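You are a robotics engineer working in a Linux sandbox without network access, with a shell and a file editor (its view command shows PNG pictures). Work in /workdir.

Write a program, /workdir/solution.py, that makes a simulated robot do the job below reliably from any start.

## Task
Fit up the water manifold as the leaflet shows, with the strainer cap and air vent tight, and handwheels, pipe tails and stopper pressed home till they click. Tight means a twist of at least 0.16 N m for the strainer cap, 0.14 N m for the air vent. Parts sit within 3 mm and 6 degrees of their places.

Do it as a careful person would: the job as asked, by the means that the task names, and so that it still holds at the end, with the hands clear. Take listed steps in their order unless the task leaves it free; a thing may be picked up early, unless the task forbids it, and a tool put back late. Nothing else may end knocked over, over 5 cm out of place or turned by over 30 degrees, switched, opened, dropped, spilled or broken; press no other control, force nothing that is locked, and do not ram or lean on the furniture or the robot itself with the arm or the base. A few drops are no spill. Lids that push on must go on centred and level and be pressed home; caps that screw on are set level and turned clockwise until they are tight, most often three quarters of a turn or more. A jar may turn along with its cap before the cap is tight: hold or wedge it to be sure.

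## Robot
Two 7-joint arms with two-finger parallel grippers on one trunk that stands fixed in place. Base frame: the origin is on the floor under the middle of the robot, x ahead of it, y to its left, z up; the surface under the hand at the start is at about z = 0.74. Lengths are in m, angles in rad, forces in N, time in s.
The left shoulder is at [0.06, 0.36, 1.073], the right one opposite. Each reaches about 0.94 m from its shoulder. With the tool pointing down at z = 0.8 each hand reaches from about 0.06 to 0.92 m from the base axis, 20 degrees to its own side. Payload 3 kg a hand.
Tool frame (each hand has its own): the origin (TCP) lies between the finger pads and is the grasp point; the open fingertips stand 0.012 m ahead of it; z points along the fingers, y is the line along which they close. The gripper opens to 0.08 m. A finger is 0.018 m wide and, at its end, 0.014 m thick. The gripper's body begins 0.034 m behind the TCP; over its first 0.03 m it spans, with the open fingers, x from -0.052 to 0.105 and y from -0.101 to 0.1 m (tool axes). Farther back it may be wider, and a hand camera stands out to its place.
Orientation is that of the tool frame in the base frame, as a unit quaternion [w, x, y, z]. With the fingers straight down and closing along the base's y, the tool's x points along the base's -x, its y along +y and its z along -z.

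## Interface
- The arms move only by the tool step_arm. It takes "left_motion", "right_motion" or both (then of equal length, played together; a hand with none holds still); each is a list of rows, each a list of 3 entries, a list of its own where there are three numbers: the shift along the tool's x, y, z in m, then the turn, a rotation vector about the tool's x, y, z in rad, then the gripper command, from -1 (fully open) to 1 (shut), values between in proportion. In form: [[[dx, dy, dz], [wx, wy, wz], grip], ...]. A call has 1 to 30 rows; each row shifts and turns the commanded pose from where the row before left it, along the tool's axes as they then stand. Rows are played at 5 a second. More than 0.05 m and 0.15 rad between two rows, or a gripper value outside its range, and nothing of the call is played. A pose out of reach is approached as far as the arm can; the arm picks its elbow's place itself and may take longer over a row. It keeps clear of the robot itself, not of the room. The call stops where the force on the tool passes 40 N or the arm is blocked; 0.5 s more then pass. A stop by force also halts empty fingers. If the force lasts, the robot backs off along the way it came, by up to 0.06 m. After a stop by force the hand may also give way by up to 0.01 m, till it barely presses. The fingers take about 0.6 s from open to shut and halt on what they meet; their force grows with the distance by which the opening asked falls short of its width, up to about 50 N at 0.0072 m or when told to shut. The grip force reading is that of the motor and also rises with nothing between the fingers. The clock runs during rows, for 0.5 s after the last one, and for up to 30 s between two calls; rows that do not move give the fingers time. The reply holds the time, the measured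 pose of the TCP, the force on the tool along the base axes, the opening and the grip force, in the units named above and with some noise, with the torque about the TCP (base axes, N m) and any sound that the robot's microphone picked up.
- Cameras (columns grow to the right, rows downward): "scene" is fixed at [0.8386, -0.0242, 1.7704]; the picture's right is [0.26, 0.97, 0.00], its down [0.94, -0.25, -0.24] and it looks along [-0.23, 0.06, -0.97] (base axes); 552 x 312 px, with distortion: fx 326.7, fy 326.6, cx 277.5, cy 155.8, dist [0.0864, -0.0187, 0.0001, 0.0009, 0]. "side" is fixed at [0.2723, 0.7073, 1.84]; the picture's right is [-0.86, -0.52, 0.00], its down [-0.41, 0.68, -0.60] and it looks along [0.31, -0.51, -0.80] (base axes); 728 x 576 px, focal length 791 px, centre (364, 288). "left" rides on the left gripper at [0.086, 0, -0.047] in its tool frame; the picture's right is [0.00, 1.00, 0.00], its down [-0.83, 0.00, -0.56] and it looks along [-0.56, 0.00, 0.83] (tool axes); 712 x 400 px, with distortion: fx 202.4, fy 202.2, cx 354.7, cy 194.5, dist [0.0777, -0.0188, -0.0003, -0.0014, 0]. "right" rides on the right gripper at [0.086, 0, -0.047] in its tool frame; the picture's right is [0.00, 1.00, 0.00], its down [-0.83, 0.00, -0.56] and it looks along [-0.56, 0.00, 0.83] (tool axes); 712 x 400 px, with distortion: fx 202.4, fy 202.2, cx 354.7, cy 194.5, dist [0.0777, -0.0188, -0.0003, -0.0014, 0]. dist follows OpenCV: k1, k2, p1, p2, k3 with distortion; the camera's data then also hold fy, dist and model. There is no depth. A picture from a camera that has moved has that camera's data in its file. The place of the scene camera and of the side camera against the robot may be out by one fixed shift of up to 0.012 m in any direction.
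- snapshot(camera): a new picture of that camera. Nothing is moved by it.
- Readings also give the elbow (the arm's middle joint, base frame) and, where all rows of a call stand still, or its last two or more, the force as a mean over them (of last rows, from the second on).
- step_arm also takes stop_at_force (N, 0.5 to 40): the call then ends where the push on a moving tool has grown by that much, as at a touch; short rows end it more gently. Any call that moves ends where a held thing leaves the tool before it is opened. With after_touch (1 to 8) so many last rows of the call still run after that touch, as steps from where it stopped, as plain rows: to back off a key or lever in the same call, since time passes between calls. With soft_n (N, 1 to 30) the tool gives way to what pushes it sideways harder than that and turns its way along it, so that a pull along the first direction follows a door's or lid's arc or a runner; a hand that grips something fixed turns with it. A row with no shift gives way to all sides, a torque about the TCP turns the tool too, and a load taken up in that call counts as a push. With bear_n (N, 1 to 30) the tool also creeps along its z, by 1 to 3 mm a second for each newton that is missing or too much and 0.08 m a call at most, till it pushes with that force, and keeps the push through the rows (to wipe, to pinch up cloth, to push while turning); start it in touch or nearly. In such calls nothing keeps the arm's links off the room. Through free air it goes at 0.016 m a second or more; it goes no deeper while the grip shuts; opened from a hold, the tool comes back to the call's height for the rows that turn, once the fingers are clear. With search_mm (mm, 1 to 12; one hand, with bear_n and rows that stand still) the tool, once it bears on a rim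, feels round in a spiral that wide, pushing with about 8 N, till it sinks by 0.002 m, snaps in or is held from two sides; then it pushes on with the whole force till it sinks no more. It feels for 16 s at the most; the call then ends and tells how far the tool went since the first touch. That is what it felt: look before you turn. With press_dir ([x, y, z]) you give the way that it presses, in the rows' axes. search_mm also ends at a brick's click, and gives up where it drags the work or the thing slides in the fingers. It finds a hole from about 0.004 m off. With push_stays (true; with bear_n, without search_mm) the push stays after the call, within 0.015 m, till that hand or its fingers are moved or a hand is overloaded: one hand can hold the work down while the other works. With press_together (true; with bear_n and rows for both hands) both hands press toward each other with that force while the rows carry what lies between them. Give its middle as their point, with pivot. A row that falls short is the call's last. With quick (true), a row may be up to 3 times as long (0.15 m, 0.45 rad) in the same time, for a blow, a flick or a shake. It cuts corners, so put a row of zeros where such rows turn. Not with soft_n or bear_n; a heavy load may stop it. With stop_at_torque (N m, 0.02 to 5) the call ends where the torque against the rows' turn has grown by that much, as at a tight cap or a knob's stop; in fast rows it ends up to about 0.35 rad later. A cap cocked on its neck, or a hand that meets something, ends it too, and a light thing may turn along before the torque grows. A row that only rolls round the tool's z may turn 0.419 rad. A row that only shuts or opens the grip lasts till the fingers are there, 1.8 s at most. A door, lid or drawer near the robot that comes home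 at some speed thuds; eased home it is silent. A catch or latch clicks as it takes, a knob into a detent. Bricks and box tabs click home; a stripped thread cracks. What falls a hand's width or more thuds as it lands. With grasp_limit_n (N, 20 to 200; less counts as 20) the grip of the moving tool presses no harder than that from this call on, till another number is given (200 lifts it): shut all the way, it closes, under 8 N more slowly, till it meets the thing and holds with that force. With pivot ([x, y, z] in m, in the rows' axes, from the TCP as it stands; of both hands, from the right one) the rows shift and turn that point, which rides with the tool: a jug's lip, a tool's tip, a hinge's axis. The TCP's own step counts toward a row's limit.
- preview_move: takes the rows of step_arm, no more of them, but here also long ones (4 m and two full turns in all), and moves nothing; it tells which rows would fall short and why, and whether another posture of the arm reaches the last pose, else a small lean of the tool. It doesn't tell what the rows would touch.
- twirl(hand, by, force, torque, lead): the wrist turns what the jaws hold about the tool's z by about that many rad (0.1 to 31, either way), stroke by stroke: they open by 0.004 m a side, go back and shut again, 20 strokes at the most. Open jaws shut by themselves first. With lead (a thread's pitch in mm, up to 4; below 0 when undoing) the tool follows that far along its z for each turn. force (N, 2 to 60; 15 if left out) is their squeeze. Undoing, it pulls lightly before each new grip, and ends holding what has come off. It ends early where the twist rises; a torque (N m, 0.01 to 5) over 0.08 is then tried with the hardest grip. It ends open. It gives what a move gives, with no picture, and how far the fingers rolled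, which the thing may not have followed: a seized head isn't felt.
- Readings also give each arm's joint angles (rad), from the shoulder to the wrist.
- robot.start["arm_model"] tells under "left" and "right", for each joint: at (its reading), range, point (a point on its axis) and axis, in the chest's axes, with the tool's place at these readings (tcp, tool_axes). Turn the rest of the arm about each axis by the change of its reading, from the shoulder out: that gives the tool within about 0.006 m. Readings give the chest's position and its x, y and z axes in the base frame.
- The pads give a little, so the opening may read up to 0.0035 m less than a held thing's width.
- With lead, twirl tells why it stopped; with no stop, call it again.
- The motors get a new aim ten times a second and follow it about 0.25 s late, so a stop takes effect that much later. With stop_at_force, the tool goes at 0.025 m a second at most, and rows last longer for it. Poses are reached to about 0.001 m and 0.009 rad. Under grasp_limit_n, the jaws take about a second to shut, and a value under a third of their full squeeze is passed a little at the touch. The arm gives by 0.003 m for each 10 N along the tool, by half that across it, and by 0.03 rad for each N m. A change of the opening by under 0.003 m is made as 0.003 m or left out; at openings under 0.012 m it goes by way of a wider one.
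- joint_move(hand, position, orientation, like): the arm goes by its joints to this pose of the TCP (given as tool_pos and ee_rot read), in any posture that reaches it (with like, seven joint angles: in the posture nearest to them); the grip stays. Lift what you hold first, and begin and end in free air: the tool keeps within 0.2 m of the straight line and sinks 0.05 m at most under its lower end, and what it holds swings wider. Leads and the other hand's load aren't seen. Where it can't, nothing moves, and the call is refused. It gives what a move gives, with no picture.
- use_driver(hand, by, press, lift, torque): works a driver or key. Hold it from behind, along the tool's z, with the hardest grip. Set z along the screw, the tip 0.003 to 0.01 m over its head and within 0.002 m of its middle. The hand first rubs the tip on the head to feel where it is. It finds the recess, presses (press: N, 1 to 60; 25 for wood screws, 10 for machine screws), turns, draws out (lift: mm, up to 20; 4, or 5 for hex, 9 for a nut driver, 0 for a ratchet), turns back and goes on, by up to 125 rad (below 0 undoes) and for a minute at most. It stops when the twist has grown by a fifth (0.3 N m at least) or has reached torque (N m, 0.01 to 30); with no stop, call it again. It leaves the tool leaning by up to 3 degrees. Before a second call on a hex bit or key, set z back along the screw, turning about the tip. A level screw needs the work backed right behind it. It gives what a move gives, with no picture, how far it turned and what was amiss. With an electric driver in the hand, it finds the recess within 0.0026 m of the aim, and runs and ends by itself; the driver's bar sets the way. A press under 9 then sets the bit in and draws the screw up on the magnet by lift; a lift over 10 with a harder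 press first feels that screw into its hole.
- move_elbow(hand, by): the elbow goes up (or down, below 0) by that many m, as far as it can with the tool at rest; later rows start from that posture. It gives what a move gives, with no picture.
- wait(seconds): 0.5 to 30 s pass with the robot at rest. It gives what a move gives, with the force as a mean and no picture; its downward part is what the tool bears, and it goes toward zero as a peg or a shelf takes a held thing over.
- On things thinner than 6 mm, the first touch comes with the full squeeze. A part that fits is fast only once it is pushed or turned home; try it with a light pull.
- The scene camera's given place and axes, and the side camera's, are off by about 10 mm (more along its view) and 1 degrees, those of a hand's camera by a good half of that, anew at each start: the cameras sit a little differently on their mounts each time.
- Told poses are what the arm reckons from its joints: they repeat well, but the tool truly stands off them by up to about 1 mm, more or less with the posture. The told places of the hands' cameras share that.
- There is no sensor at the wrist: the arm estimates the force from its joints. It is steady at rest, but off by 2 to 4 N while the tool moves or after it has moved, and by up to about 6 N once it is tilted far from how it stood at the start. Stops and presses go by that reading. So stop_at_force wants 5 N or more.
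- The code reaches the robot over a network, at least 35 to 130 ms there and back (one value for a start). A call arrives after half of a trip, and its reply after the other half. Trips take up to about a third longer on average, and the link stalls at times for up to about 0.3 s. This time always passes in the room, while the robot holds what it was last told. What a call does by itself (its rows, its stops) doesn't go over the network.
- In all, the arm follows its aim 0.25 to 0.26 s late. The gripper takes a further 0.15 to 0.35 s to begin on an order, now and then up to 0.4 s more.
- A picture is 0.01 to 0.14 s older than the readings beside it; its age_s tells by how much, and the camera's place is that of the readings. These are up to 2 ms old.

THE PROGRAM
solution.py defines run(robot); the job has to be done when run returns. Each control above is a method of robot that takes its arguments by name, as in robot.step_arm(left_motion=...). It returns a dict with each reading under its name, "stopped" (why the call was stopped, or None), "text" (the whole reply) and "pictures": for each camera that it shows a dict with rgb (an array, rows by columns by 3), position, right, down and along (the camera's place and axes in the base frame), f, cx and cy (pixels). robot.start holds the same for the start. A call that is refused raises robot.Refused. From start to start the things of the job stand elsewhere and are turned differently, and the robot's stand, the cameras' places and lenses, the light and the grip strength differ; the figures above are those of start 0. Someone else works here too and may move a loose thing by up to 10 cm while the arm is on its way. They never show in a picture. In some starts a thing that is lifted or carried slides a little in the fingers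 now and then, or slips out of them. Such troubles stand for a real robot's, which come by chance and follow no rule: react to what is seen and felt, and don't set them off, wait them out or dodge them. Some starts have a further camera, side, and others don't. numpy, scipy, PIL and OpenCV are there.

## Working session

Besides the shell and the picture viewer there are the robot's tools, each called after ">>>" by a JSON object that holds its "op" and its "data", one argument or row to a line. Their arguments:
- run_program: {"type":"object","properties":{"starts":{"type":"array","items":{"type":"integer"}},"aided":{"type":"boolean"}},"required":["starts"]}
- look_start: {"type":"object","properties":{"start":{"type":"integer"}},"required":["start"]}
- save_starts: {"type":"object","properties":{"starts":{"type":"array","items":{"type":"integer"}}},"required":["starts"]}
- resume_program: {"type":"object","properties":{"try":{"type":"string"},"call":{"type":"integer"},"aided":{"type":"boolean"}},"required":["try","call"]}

Start 0 reads:
time: 0.0
left_tool_pos: [0.5921, 0.351, 1.0959]
left_ee_rot: [0.0, -0.002, 1.0, -0.001]
left_contact_force: [0.0, 0.0, 0.0]
left_moment: [0.0, 0.0, 0.0]
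left_opening: 0.0801
left_finger_force: 0.1
left_joint angles: [0.026, -0.065, -0.01, 2.08, 0.002, 1.127, 0.019]
left_elbow: [0.122, 0.359, 1.3939]
right_tool_pos: [0.6727, -0.1475, 1.035]
right_ee_rot: [0.0, 0.0, 1.0, 0.0]
right_contact_force: [0.0, 0.0, 0.0]
right_moment: [0.0, 0.0, 0.0]
right_opening: 0.0801
right_finger_force: 0.0
right_joint angles: [0.258, 0.333, 0.086, 1.714, -0.031, 1.094, 0.354]
right_elbow: [0.2329, -0.307, 1.3449]
chest position: [-0.0001, 0.0001, 1.073]
chest axes: [[1.0, 0.0, 0.0], [0.0, 1.0, 0.0], [0.0, 0.0, 1.0]]
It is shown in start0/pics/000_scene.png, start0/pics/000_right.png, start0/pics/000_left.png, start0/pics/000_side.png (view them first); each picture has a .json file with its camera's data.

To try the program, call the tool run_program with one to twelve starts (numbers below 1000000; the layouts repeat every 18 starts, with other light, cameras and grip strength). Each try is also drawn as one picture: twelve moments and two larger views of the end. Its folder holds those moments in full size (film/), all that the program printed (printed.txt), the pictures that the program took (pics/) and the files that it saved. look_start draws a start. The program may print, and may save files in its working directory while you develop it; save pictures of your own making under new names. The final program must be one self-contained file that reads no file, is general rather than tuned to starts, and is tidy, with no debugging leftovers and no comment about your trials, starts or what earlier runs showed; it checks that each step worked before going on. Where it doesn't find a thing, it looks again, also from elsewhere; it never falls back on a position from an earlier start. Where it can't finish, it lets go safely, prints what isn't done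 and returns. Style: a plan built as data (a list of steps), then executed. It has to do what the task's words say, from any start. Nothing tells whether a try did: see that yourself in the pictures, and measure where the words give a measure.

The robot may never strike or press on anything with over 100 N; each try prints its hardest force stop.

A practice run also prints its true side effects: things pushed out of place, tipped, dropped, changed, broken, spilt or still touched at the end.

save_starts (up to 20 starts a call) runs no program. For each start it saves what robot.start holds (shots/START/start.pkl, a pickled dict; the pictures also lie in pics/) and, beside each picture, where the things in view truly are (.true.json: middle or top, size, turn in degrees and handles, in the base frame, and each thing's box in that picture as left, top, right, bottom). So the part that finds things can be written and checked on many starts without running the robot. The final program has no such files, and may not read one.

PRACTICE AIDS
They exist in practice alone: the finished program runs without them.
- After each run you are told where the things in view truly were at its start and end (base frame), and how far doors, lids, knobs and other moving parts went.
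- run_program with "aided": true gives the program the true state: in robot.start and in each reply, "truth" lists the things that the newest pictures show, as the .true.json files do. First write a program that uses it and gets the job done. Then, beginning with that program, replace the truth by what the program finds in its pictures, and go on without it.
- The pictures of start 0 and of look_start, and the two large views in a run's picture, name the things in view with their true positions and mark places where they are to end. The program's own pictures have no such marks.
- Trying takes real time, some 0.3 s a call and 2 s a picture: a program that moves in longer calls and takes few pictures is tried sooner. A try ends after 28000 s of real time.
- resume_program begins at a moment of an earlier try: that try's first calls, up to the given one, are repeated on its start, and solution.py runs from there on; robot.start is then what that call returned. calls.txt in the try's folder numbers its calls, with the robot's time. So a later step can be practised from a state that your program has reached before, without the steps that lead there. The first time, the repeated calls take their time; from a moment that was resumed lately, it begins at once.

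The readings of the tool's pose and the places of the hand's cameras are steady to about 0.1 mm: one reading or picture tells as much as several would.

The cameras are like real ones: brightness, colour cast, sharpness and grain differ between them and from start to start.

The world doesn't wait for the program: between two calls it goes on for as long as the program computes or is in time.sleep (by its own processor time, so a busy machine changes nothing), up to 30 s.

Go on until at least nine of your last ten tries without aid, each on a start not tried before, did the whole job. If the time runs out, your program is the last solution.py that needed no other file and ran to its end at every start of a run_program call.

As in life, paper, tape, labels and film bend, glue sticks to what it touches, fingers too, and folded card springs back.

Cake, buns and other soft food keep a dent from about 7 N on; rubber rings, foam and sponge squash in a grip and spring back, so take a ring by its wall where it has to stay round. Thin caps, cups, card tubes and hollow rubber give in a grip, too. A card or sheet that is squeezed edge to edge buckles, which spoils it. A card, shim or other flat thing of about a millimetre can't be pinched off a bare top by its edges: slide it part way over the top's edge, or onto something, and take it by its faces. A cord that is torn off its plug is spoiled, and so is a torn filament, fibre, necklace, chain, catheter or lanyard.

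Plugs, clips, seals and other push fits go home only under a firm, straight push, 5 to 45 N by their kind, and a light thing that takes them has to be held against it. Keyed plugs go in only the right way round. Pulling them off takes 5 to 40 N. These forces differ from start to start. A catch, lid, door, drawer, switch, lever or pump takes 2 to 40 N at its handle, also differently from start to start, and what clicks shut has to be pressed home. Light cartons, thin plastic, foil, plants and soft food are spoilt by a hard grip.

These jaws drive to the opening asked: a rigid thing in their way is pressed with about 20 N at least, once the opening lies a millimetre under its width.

```bash
cd /workdir; ls -laR . | head -60; nproc; free -g; python3 -c "import cv2, scipy, numpy; print(cv2.__version__, scipy.__version__, numpy.__version__)"; python3 --version; pip list 2>/dev/null
```

```text
.:
total 16
drwxr-xr-x  4 agent agent 4096 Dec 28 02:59 .
drwxr-xr-x 22 root  root  4096 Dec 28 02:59 ..
drwxr-xr-x  2 agent agent 4096 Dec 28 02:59 pics
drwxr-xr-x  3 agent agent 4096 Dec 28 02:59 start0

./pics:
total 8
drwxr-xr-x 2 agent agent 4096 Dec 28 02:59 .
drwxr-xr-x 4 agent agent 4096 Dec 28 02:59 ..

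./start0:
total 12
drwxr-xr-x 3 agent agent 4096 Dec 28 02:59 .
drwxr-xr-x 4 agent agent 4096 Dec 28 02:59 ..
drwxr-xr-x 2 agent agent 4096 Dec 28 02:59 pics

./start0/pics:
total 1668
drwxr-xr-x 2 agent agent   4096 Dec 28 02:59 .
drwxr-xr-x 3 agent agent   4096 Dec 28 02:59 ..
-rw-r--r-- 1 agent agent    277 Jan  1  1970 000_left.json
-rw-r--r-- 1 agent agent 420359 Jan  1  1970 000_left.png
-rw-r--r-- 1 agent agent    274 Jan  1  1970 000_right.json
-rw-r--r-- 1 agent agent 410693 Jan  1  1970 000_right.png
-rw-r--r-- 1 agent agent    275 Jan  1  1970 000_scene.json
-rw-r--r-- 1 agent agent 265825 Jan  1  1970 000_scene.png
-rw-r--r-- 1 agent agent    196 Jan  1  1970 000_side.json
-rw-r--r-- 1 agent agent 577866 Jan  1  1970 000_side.png
2
               total        used        free      shared  buff/cache   available
Mem:               3           0           3           0           0           3
Swap:              0           0           0
4.12.0 1.16.1 2.3.5
Python 3.13.15
```

View /workdir/start0/pics/000_scene.png

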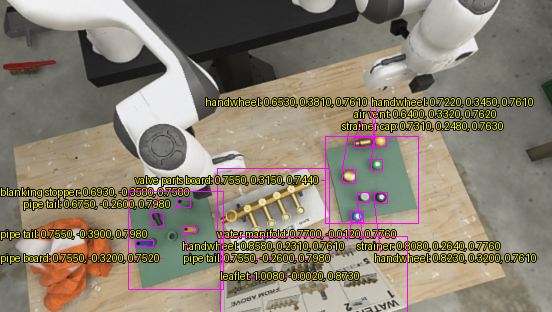

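View /workdir/start0/pics/000_side.png

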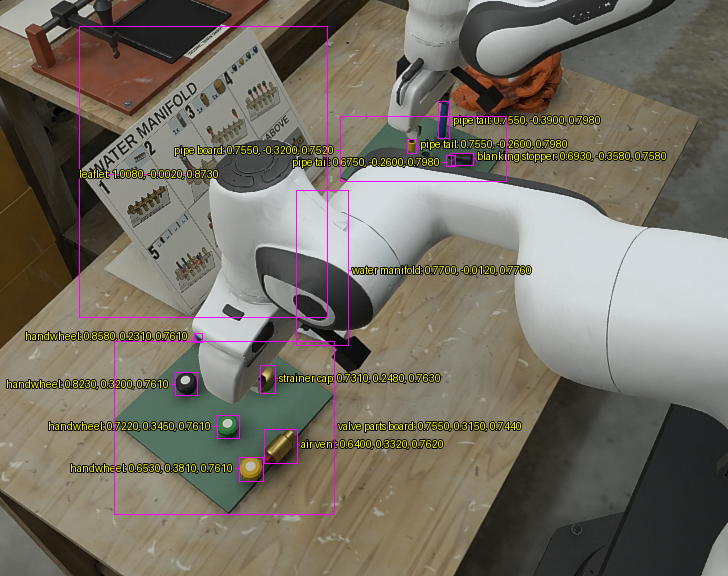

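View /workdir/start0/pics/000_left.png

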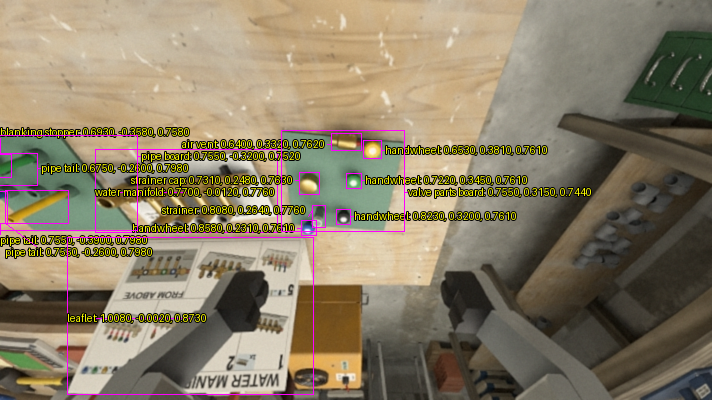

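View /workdir/start0/pics/000_right.png

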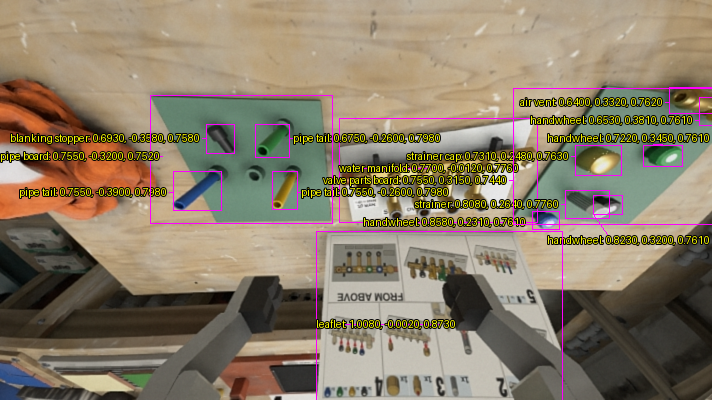

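>>> {"op": "save_starts", "data": {
  "starts": [0,1,2,3,4,5,6,7,8,9,10,11,12,13,14,15,16,17]
}}

```text
shots/0: start.pkl, pics/000_scene.true.json, pics/000_right.true.json, pics/000_left.true.json, pics/000_side.true.json
shots/1: start.pkl, pics/000_scene.true.json, pics/000_right.true.json, pics/000_left.true.json, pics/000_side.true.json
shots/2: start.pkl, pics/000_scene.true.json, pics/000_right.true.json, pics/000_left.true.json, pics/000_side.true.json
shots/3: start.pkl, pics/000_scene.true.json, pics/000_right.true.json, pics/000_left.true.json, pics/000_side.true.json
shots/4: start.pkl, pics/000_scene.true.json, pics/000_right.true.json, pics/000_left.true.json, pics/000_side.true.json
shots/5: start.pkl, pics/000_scene.true.json, pics/000_right.true.json, pics/000_left.true.json, pics/000_side.true.json
shots/6: start.pkl, pics/000_scene.true.json, pics/000_right.true.json, pics/000_left.true.json, pics/000_side.true.json
shots/7: start.pkl, pics/000_scene.true.json, pics/000_right.true.json, pics/000_left.true.json, pics/000_side.true.json
shots/8: start.pkl, pics/000_scene.true.json, pics/000_right.true.json, pics/000_left.true.json, pics/000_side.true.json
shots/9: start.pkl, pics/000_scene.true.json, pics/000_right.true.json, pics/000_left.true.json, pics/000_side.true.json
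shots/10: start.pkl, pics/000_scene.true.json, pics/000_right.true.json, pics/000_left.true.json, pics/000_side.true.json
shots/11: start.pkl, pics/000_scene.true.json, pics/000_right.true.json, pics/000_left.true.json, pics/000_side.true.json
shots/12: start.pkl, pics/000_scene.true.json, pics/000_right.true.json, pics/000_left.true.json, pics/000_side.true.json
shots/13: start.pkl, pics/000_scene.true.json, pics/000_right.true.json, pics/000_left.true.json, pics/000_side.true.json
shots/14: start.pkl, pics/000_scene.true.json, pics/000_right.true.json, pics/000_left.true.json, pics/000_side.true.json
shots/15: start.pkl, pics/000_scene.true.json, pics/000_right.true.json, pics/000_left.true.json, pics/000_side.true.json
shots/16: start.pkl, pics/000_scene.true.json, pics/000_right.true.json, pics/000_left.true.json, pics/000_side.true.json
shots/17: start.pkl, pics/000_scene.true.json, pics/000_right.true.json, pics/000_left.true.json, pics/000_side.true.json
```

```bash
cd /workdir; cat start0/pics/*.json; ls -R shots | head -40
```

```text
{"position": [0.5055, 0.3513, 1.1433], "right": [-0.0045, 1.0, -0.0033], "down": [0.8281, 0.0056, 0.5606], "along": [0.5606, -0.0001, -0.8281], "f": 202.4, "cx": 354.7, "cy": 194.5, "fy": 202.2, "dist": [0.0777, -0.0188, -0.0003, -0.0014, 0], "model": "radial", "age_s": 0.098}{"position": [0.5874, -0.1472, 1.082], "right": [-0.0011, 1.0, -0.0008], "down": [0.8271, 0.0014, 0.5621], "along": [0.5621, -0.0, -0.8271], "f": 202.4, "cx": 354.7, "cy": 194.5, "fy": 202.2, "dist": [0.0777, -0.0188, -0.0003, -0.0014, 0], "model": "radial", "age_s": 0.089}{"position": [0.8386, -0.0242, 1.7704], "right": [0.2618, 0.9651, 0.0], "down": [0.938, -0.2545, -0.2355], "along": [-0.2273, 0.0617, -0.9719], "f": 326.7, "cx": 277.5, "cy": 155.8, "fy":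 326.6, "dist": [0.0864, -0.0187, 0.0001, 0.0009, 0], "model": "radial", "age_s": 0.112}{"position": [0.2723, 0.7073, 1.84], "right": [-0.8555, -0.5178, 0.0], "down": [-0.4144, 0.6846, -0.5997], "along": [0.3105, -0.513, -0.8002], "f": 791.3, "cx": 364.0, "cy": 288.0, "age_s": 0.102}shots:
0
1
10
11
12
13
14
15
16
17
2
3
4
5
6
7
8
9

shots/0:
pics
start.pkl

shots/0/pics:
000_left.json
000_left.png
000_left.true.json
000_right.json
000_right.png
000_right.true.json
000_scene.json
000_scene.png
000_scene.true.json
000_side.json
000_side.png
000_side.true.json

shots/1:
pics
```

```bash
cd /workdir; cat shots/0/pics/000_scene.true.json; echo; python3 -c "
import pickle
d=pickle.load(open('shots/0/start.pkl','rb'))
for k,v in d.items():
    if k=='pictures':
        for c,p in v.items(): print(c,{kk:(vv if kk!='rgb' else vv.shape) for kk,vv in p.items()})
    else: print(k,':',v)
"
```

```text
{"time_s": 0.0, "things": [{"name": "water manifold", "centre": [0.77, -0.012, 0.776], "size": [0.31, 0.17, 0.073], "yaw": 98.0, "tilt": 0, "foot_top_z": [0.74, 0.813], "box": [217, 168, 329, 258]}, {"name": "strainer", "centre": [0.808, 0.264, 0.776], "size": [0.021, 0.021, 0.056], "yaw": -117.0, "tilt": 0, "foot_top_z": [0.748, 0.804], "box": [357, 192, 369, 202]}, {"name": "strainer cap", "centre": [0.731, 0.248, 0.763], "size": [0.038, 0.038, 0.031], "yaw": -21.0, "tilt": 0, "foot_top_z": [0.748, 0.779], "box": [342, 169, 355, 183]}, {"name": "air vent", "centre": [0.64, 0.332, 0.762], "size": [0.028, 0.028, 0.056], "yaw": -91.0, "tilt": 90, "foot_top_z": [0.748, 0.776], "box": [354, 137, 373, 147]}, {"name": "handwheel", "centre": [0.858, 0.231, 0.761], "size": [0.032, 0.032, 0.027], "yaw": -133.0, "tilt": 0, "foot_top_z": [0.748, 0.775], "box": [351, 211, 363, 222]}, {"name":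 "pipe tail", "centre": [0.755, -0.39, 0.798], "size": [0.015, 0.015, 0.1], "yaw": -90.0, "tilt": 0, "foot_top_z": [0.748, 0.848], "box": [135, 240, 153, 247]}, {"name": "handwheel", "centre": [0.722, 0.345, 0.761], "size": [0.032, 0.032, 0.027], "yaw": 88.0, "tilt": 0, "foot_top_z": [0.748, 0.775], "box": [371, 159, 382, 170]}, {"name": "pipe tail", "centre": [0.675, -0.26, 0.798], "size": [0.015, 0.015, 0.1], "yaw": -90.0, "tilt": 0, "foot_top_z": [0.748, 0.848], "box": [177, 199, 190, 207]}, {"name": "handwheel", "centre": [0.653, 0.381, 0.761], "size": [0.032, 0.032, 0.027], "yaw": -148.0, "tilt": 0, "foot_top_z": [0.748, 0.775], "box": [374, 136, 386, 146]}, {"name": "pipe tail", "centre": [0.755, -0.26, 0.798], "size": [0.015, 0.015, 0.1], "yaw": -90.0, "tilt": 0, "foot_top_z": [0.748, 0.848], "box": [183, 226, 196, 232]}, {"name": "handwheel", "centre": [0.823, 0.32, 0.761], "size": [0.032, 0.032, 0.027], "yaw": -47.0, "tilt": 0, "foot_top_z": [0.748, 0.775], "box": [374, 192, 387, 203]}, {"name": "blanking stopper", "centre": [0.693, -0.358, 0.758], "size": [0.022, 0.022, 0.041], "yaw": 12.0, "tilt": 81, "foot_top_z": [0.744, 0.772], "box": [151, 212, 163, 226]}, {"name": "pipe board", "centre": [0.755, -0.32, 0.752], "size": [0.24, 0.24, 0.024], "yaw": -90.0, "tilt": 0, "foot_top_z": [0.74, 0.764], "box": [128, 191, 223, 289]}, {"name": "valve parts board", "centre": [0.755, 0.315, 0.744], "size": [0.24, 0.24, 0.008], "yaw": -96.0, "tilt": 0, "foot_top_z": [0.74, 0.748], "box": [325, 136, 418, 223]}, {"name": "leaflet", "centre": [1.008, -0.002, 0.873], "size": [0.42, 0.193, 0.265], "yaw": -90.0, "tilt": 0, "foot_top_z": [0.74, 1.005], "box": [220, 236, 407, 315]}]}
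stopped : None
text : time: 0.0
left_tool_pos: [0.5921, 0.351, 1.0959]
left_ee_rot: [0.0, -0.002, 1.0, -0.001]
left_contact_force: [0.0, 0.0, 0.0]
left_moment: [0.0, 0.0, 0.0]
left_opening: 0.0801
left_finger_force: 0.1
left_joint angles: [0.026, -0.065, -0.01, 2.08, 0.002, 1.127, 0.019]
left_elbow: [0.122, 0.359, 1.3939]
right_tool_pos: [0.6727, -0.1475, 1.035]
right_ee_rot: [0.0, 0.0, 1.0, 0.0]
right_contact_force: [0.0, 0.0, 0.0]
right_moment: [0.0, 0.0, 0.0]
right_opening: 0.0801
right_finger_force: 0.0
right_joint angles: [0.258, 0.333, 0.086, 1.714, -0.031, 1.094, 0.354]
right_elbow: [0.2329, -0.307, 1.3449]
chest position: [-0.0001, 0.0001, 1.073]
chest axes: [[1.0, 0.0, 0.0], [0.0, 1.0, 0.0], [0.0, 0.0, 1.0]]
time : 0.0
left_tool_pos : [0.5921, 0.351, 1.0959]
left_ee_rot : [0.0, -0.002, 1.0, -0.001]
left_contact_force : [0.0, 0.0, 0.0]
left_moment : [0.0, 0.0, 0.0]
left_opening : 0.0801
left_finger_force : 0.1
left_joint angles : [0.026, -0.065, -0.01, 2.08, 0.002, 1.127, 0.019]
left_elbow : [0.122, 0.359, 1.3939]
right_tool_pos : [0.6727, -0.1475, 1.035]
right_ee_rot : [0.0, 0.0, 1.0, 0.0]
right_contact_force : [0.0, 0.0, 0.0]
right_moment : [0.0, 0.0, 0.0]
right_opening : 0.0801
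right_finger_force : 0.0
right_joint angles : [0.258, 0.333, 0.086, 1.714, -0.031, 1.094, 0.354]
right_elbow : [0.2329, -0.307, 1.3449]
chest position : [-0.0001, 0.0001, 1.073]
chest axes : [[1.0, 0.0, 0.0], [0.0, 1.0, 0.0], [0.0, 0.0, 1.0]]
scene {'position': array([ 0.8386, -0.0242,  1.7704]), 'right': array([0.2618, 0.9651, 0.    ]), 'down': array([ 0.938 , -0.2545, -0.2355]), 'along': array([-0.2273,  0.0617, -0.9719]), 'f': 326.7, 'cx': 277.5, 'cy': 155.8, 'fy': 326.6, 'dist': array([ 0.0864, -0.0187,  0.0001,  0.0009,  0.    ]), 'model': 'radial', 'age_s': 0.112, 'rgb': (312, 552, 3)}
right {'position': array([ 0.5874, -0.1472,  1.082 ]), 'right': array([-1.1e-03,  1.0e+00, -8.0e-04]), 'down': array([0.8271, 0.0014, 0.5621]), 'along': array([ 0.5621, -0.    , -0.8271]), 'f': 202.4, 'cx': 354.7, 'cy': 194.5, 'fy': 202.2, 'dist': array([ 0.0777, -0.0188, -0.0003, -0.0014,  0.    ]), 'model': 'radial', 'age_s': 0.089, 'rgb': (400, 712, 3)}
left {'position': array([0.5055, 0.3513, 1.1433]), 'right': array([-0.0045,  1.    , -0.0033]), 'down': array([0.8281, 0.0056, 0.5606]), 'along': array([ 5.606e-01, -1.000e-04, -8.281e-01]), 'f': 202.4, 'cx': 354.7, 'cy': 194.5, 'fy': 202.2, 'dist': array([ 0.0777, -0.0188, -0.0003, -0.0014,  0.    ]), 'model': 'radial', 'age_s': 0.098, 'rgb': (400, 712, 3)}
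side {'position': array([0.2723, 0.7073, 1.84  ]), 'right': array([-0.8555, -0.5178,  0.    ]), 'down': array([-0.4144,  0.6846, -0.5997]), 'along': array([ 0.3105, -0.513 , -0.8002]), 'f': 791.3, 'cx': 364.0, 'cy': 288.0, 'age_s': 0.102, 'rgb': (576, 728, 3)}
arm_model : {'left': {'at': [0.02653, -0.0644, -0.00995, 2.07956, 0.00175, 1.12696, 0.01937], 'range': [[-2.86234, 2.86234], [-1.72788, 1.72788], [-2.86234, 2.86234], [0.10472, 3.03687], [-2.86234, 2.86234], [-0.57596, 3.12414], [-3.64774, 2.07694]], 'point': [[0.06, 0.36, 0.0], [0.06, 0.36, 0.0], [0.0397, 0.3605, 0.3153], [0.122, 0.3592, 0.3207], [0.5041, 0.3528, 0.2301], [0.5041, 0.3528, 0.2301], [0.592, 0.3512, 0.123]], 'axis': [[0.0, 0.0, -1.0], [0.0266, 0.9996, 0.0], [0.0644, -0.0017, -0.9979], [0.0166, 0.9999, -0.0006], [-0.9027, 0.0153, 0.4299], [0.0159, 0.9999, -0.0022], [0.0006, 0.0021, 1.0]], 'slides': [False, False, False, False, False, False, False], 'tcp': [0.5919, 0.3509, 0.023], 'tool_axes': [[-1.0, -0.0034, 0.0006], [-0.0034, 1.0, -0.0021], [-0.0006, -0.0021, -1.0]]}, 'right': {'at': [0.25883, 0.33406, 0.085, 1.71374, -0.03142, 1.09415, 0.3536], 'range': [[-2.86234, 2.86234], [-1.72788, 1.72788], [-2.86234, 2.86234], [0.10472, 3.03687], [-2.86234, 2.86234], [-0.57596, 3.12414], [-3.64774, 2.07694]], 'point': [[0.06, -0.36, 0.0], [0.06, -0.36, 0.0], [0.1601, -0.3335, 0.2985], [0.2334, -0.3068, 0.2716], [0.59, -0.178, 0.169], [0.59, -0.178, 0.169], [0.6726, -0.1475, 0.0621]], 'axis': [[0.0, 0.0, 1.0], [-0.256, 0.9667, 0.0], [0.3169, 0.0839, 0.9447], [-0.3326, 0.9427, 0.0278], [0.834, 0.3078, -0.458], [-0.3463, 0.9381, 0.0], [0.0008, 0.0003, -1.0]], 'slides': [False, False, False, False, False, False, False], 'tcp': [0.6727, -0.1474, -0.0379], 'tool_axes': [[-1.0, 0.0001, -0.0008], [0.0001, 1.0, 0.0003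], [0.0008, 0.0003, -1.0]]}}
```

```bash
cd /workdir; mkdir -p tmp; python3 -c "
import cv2,numpy as np
for s in (0,):
    a=cv2.imread(f'shots/{s}/pics/000_side.png'); cv2.imwrite('tmp/a.png',cv2.resize(a,None,fx=2,fy=2,interpolation=cv2.INTER_CUBIC))
    a=cv2.imread(f'shots/{s}/pics/000_right.png'); cv2.imwrite('tmp/b.png',cv2.resize(a,None,fx=2.4,fy=2.4,interpolation=cv2.INTER_CUBIC))
    a=cv2.imread(f'shots/{s}/pics/000_scene.png'); cv2.imwrite('tmp/c.png',cv2.resize(a,None,fx=3,fy=3,interpolation=cv2.INTER_CUBIC))
"
```

```text
(no output)
```

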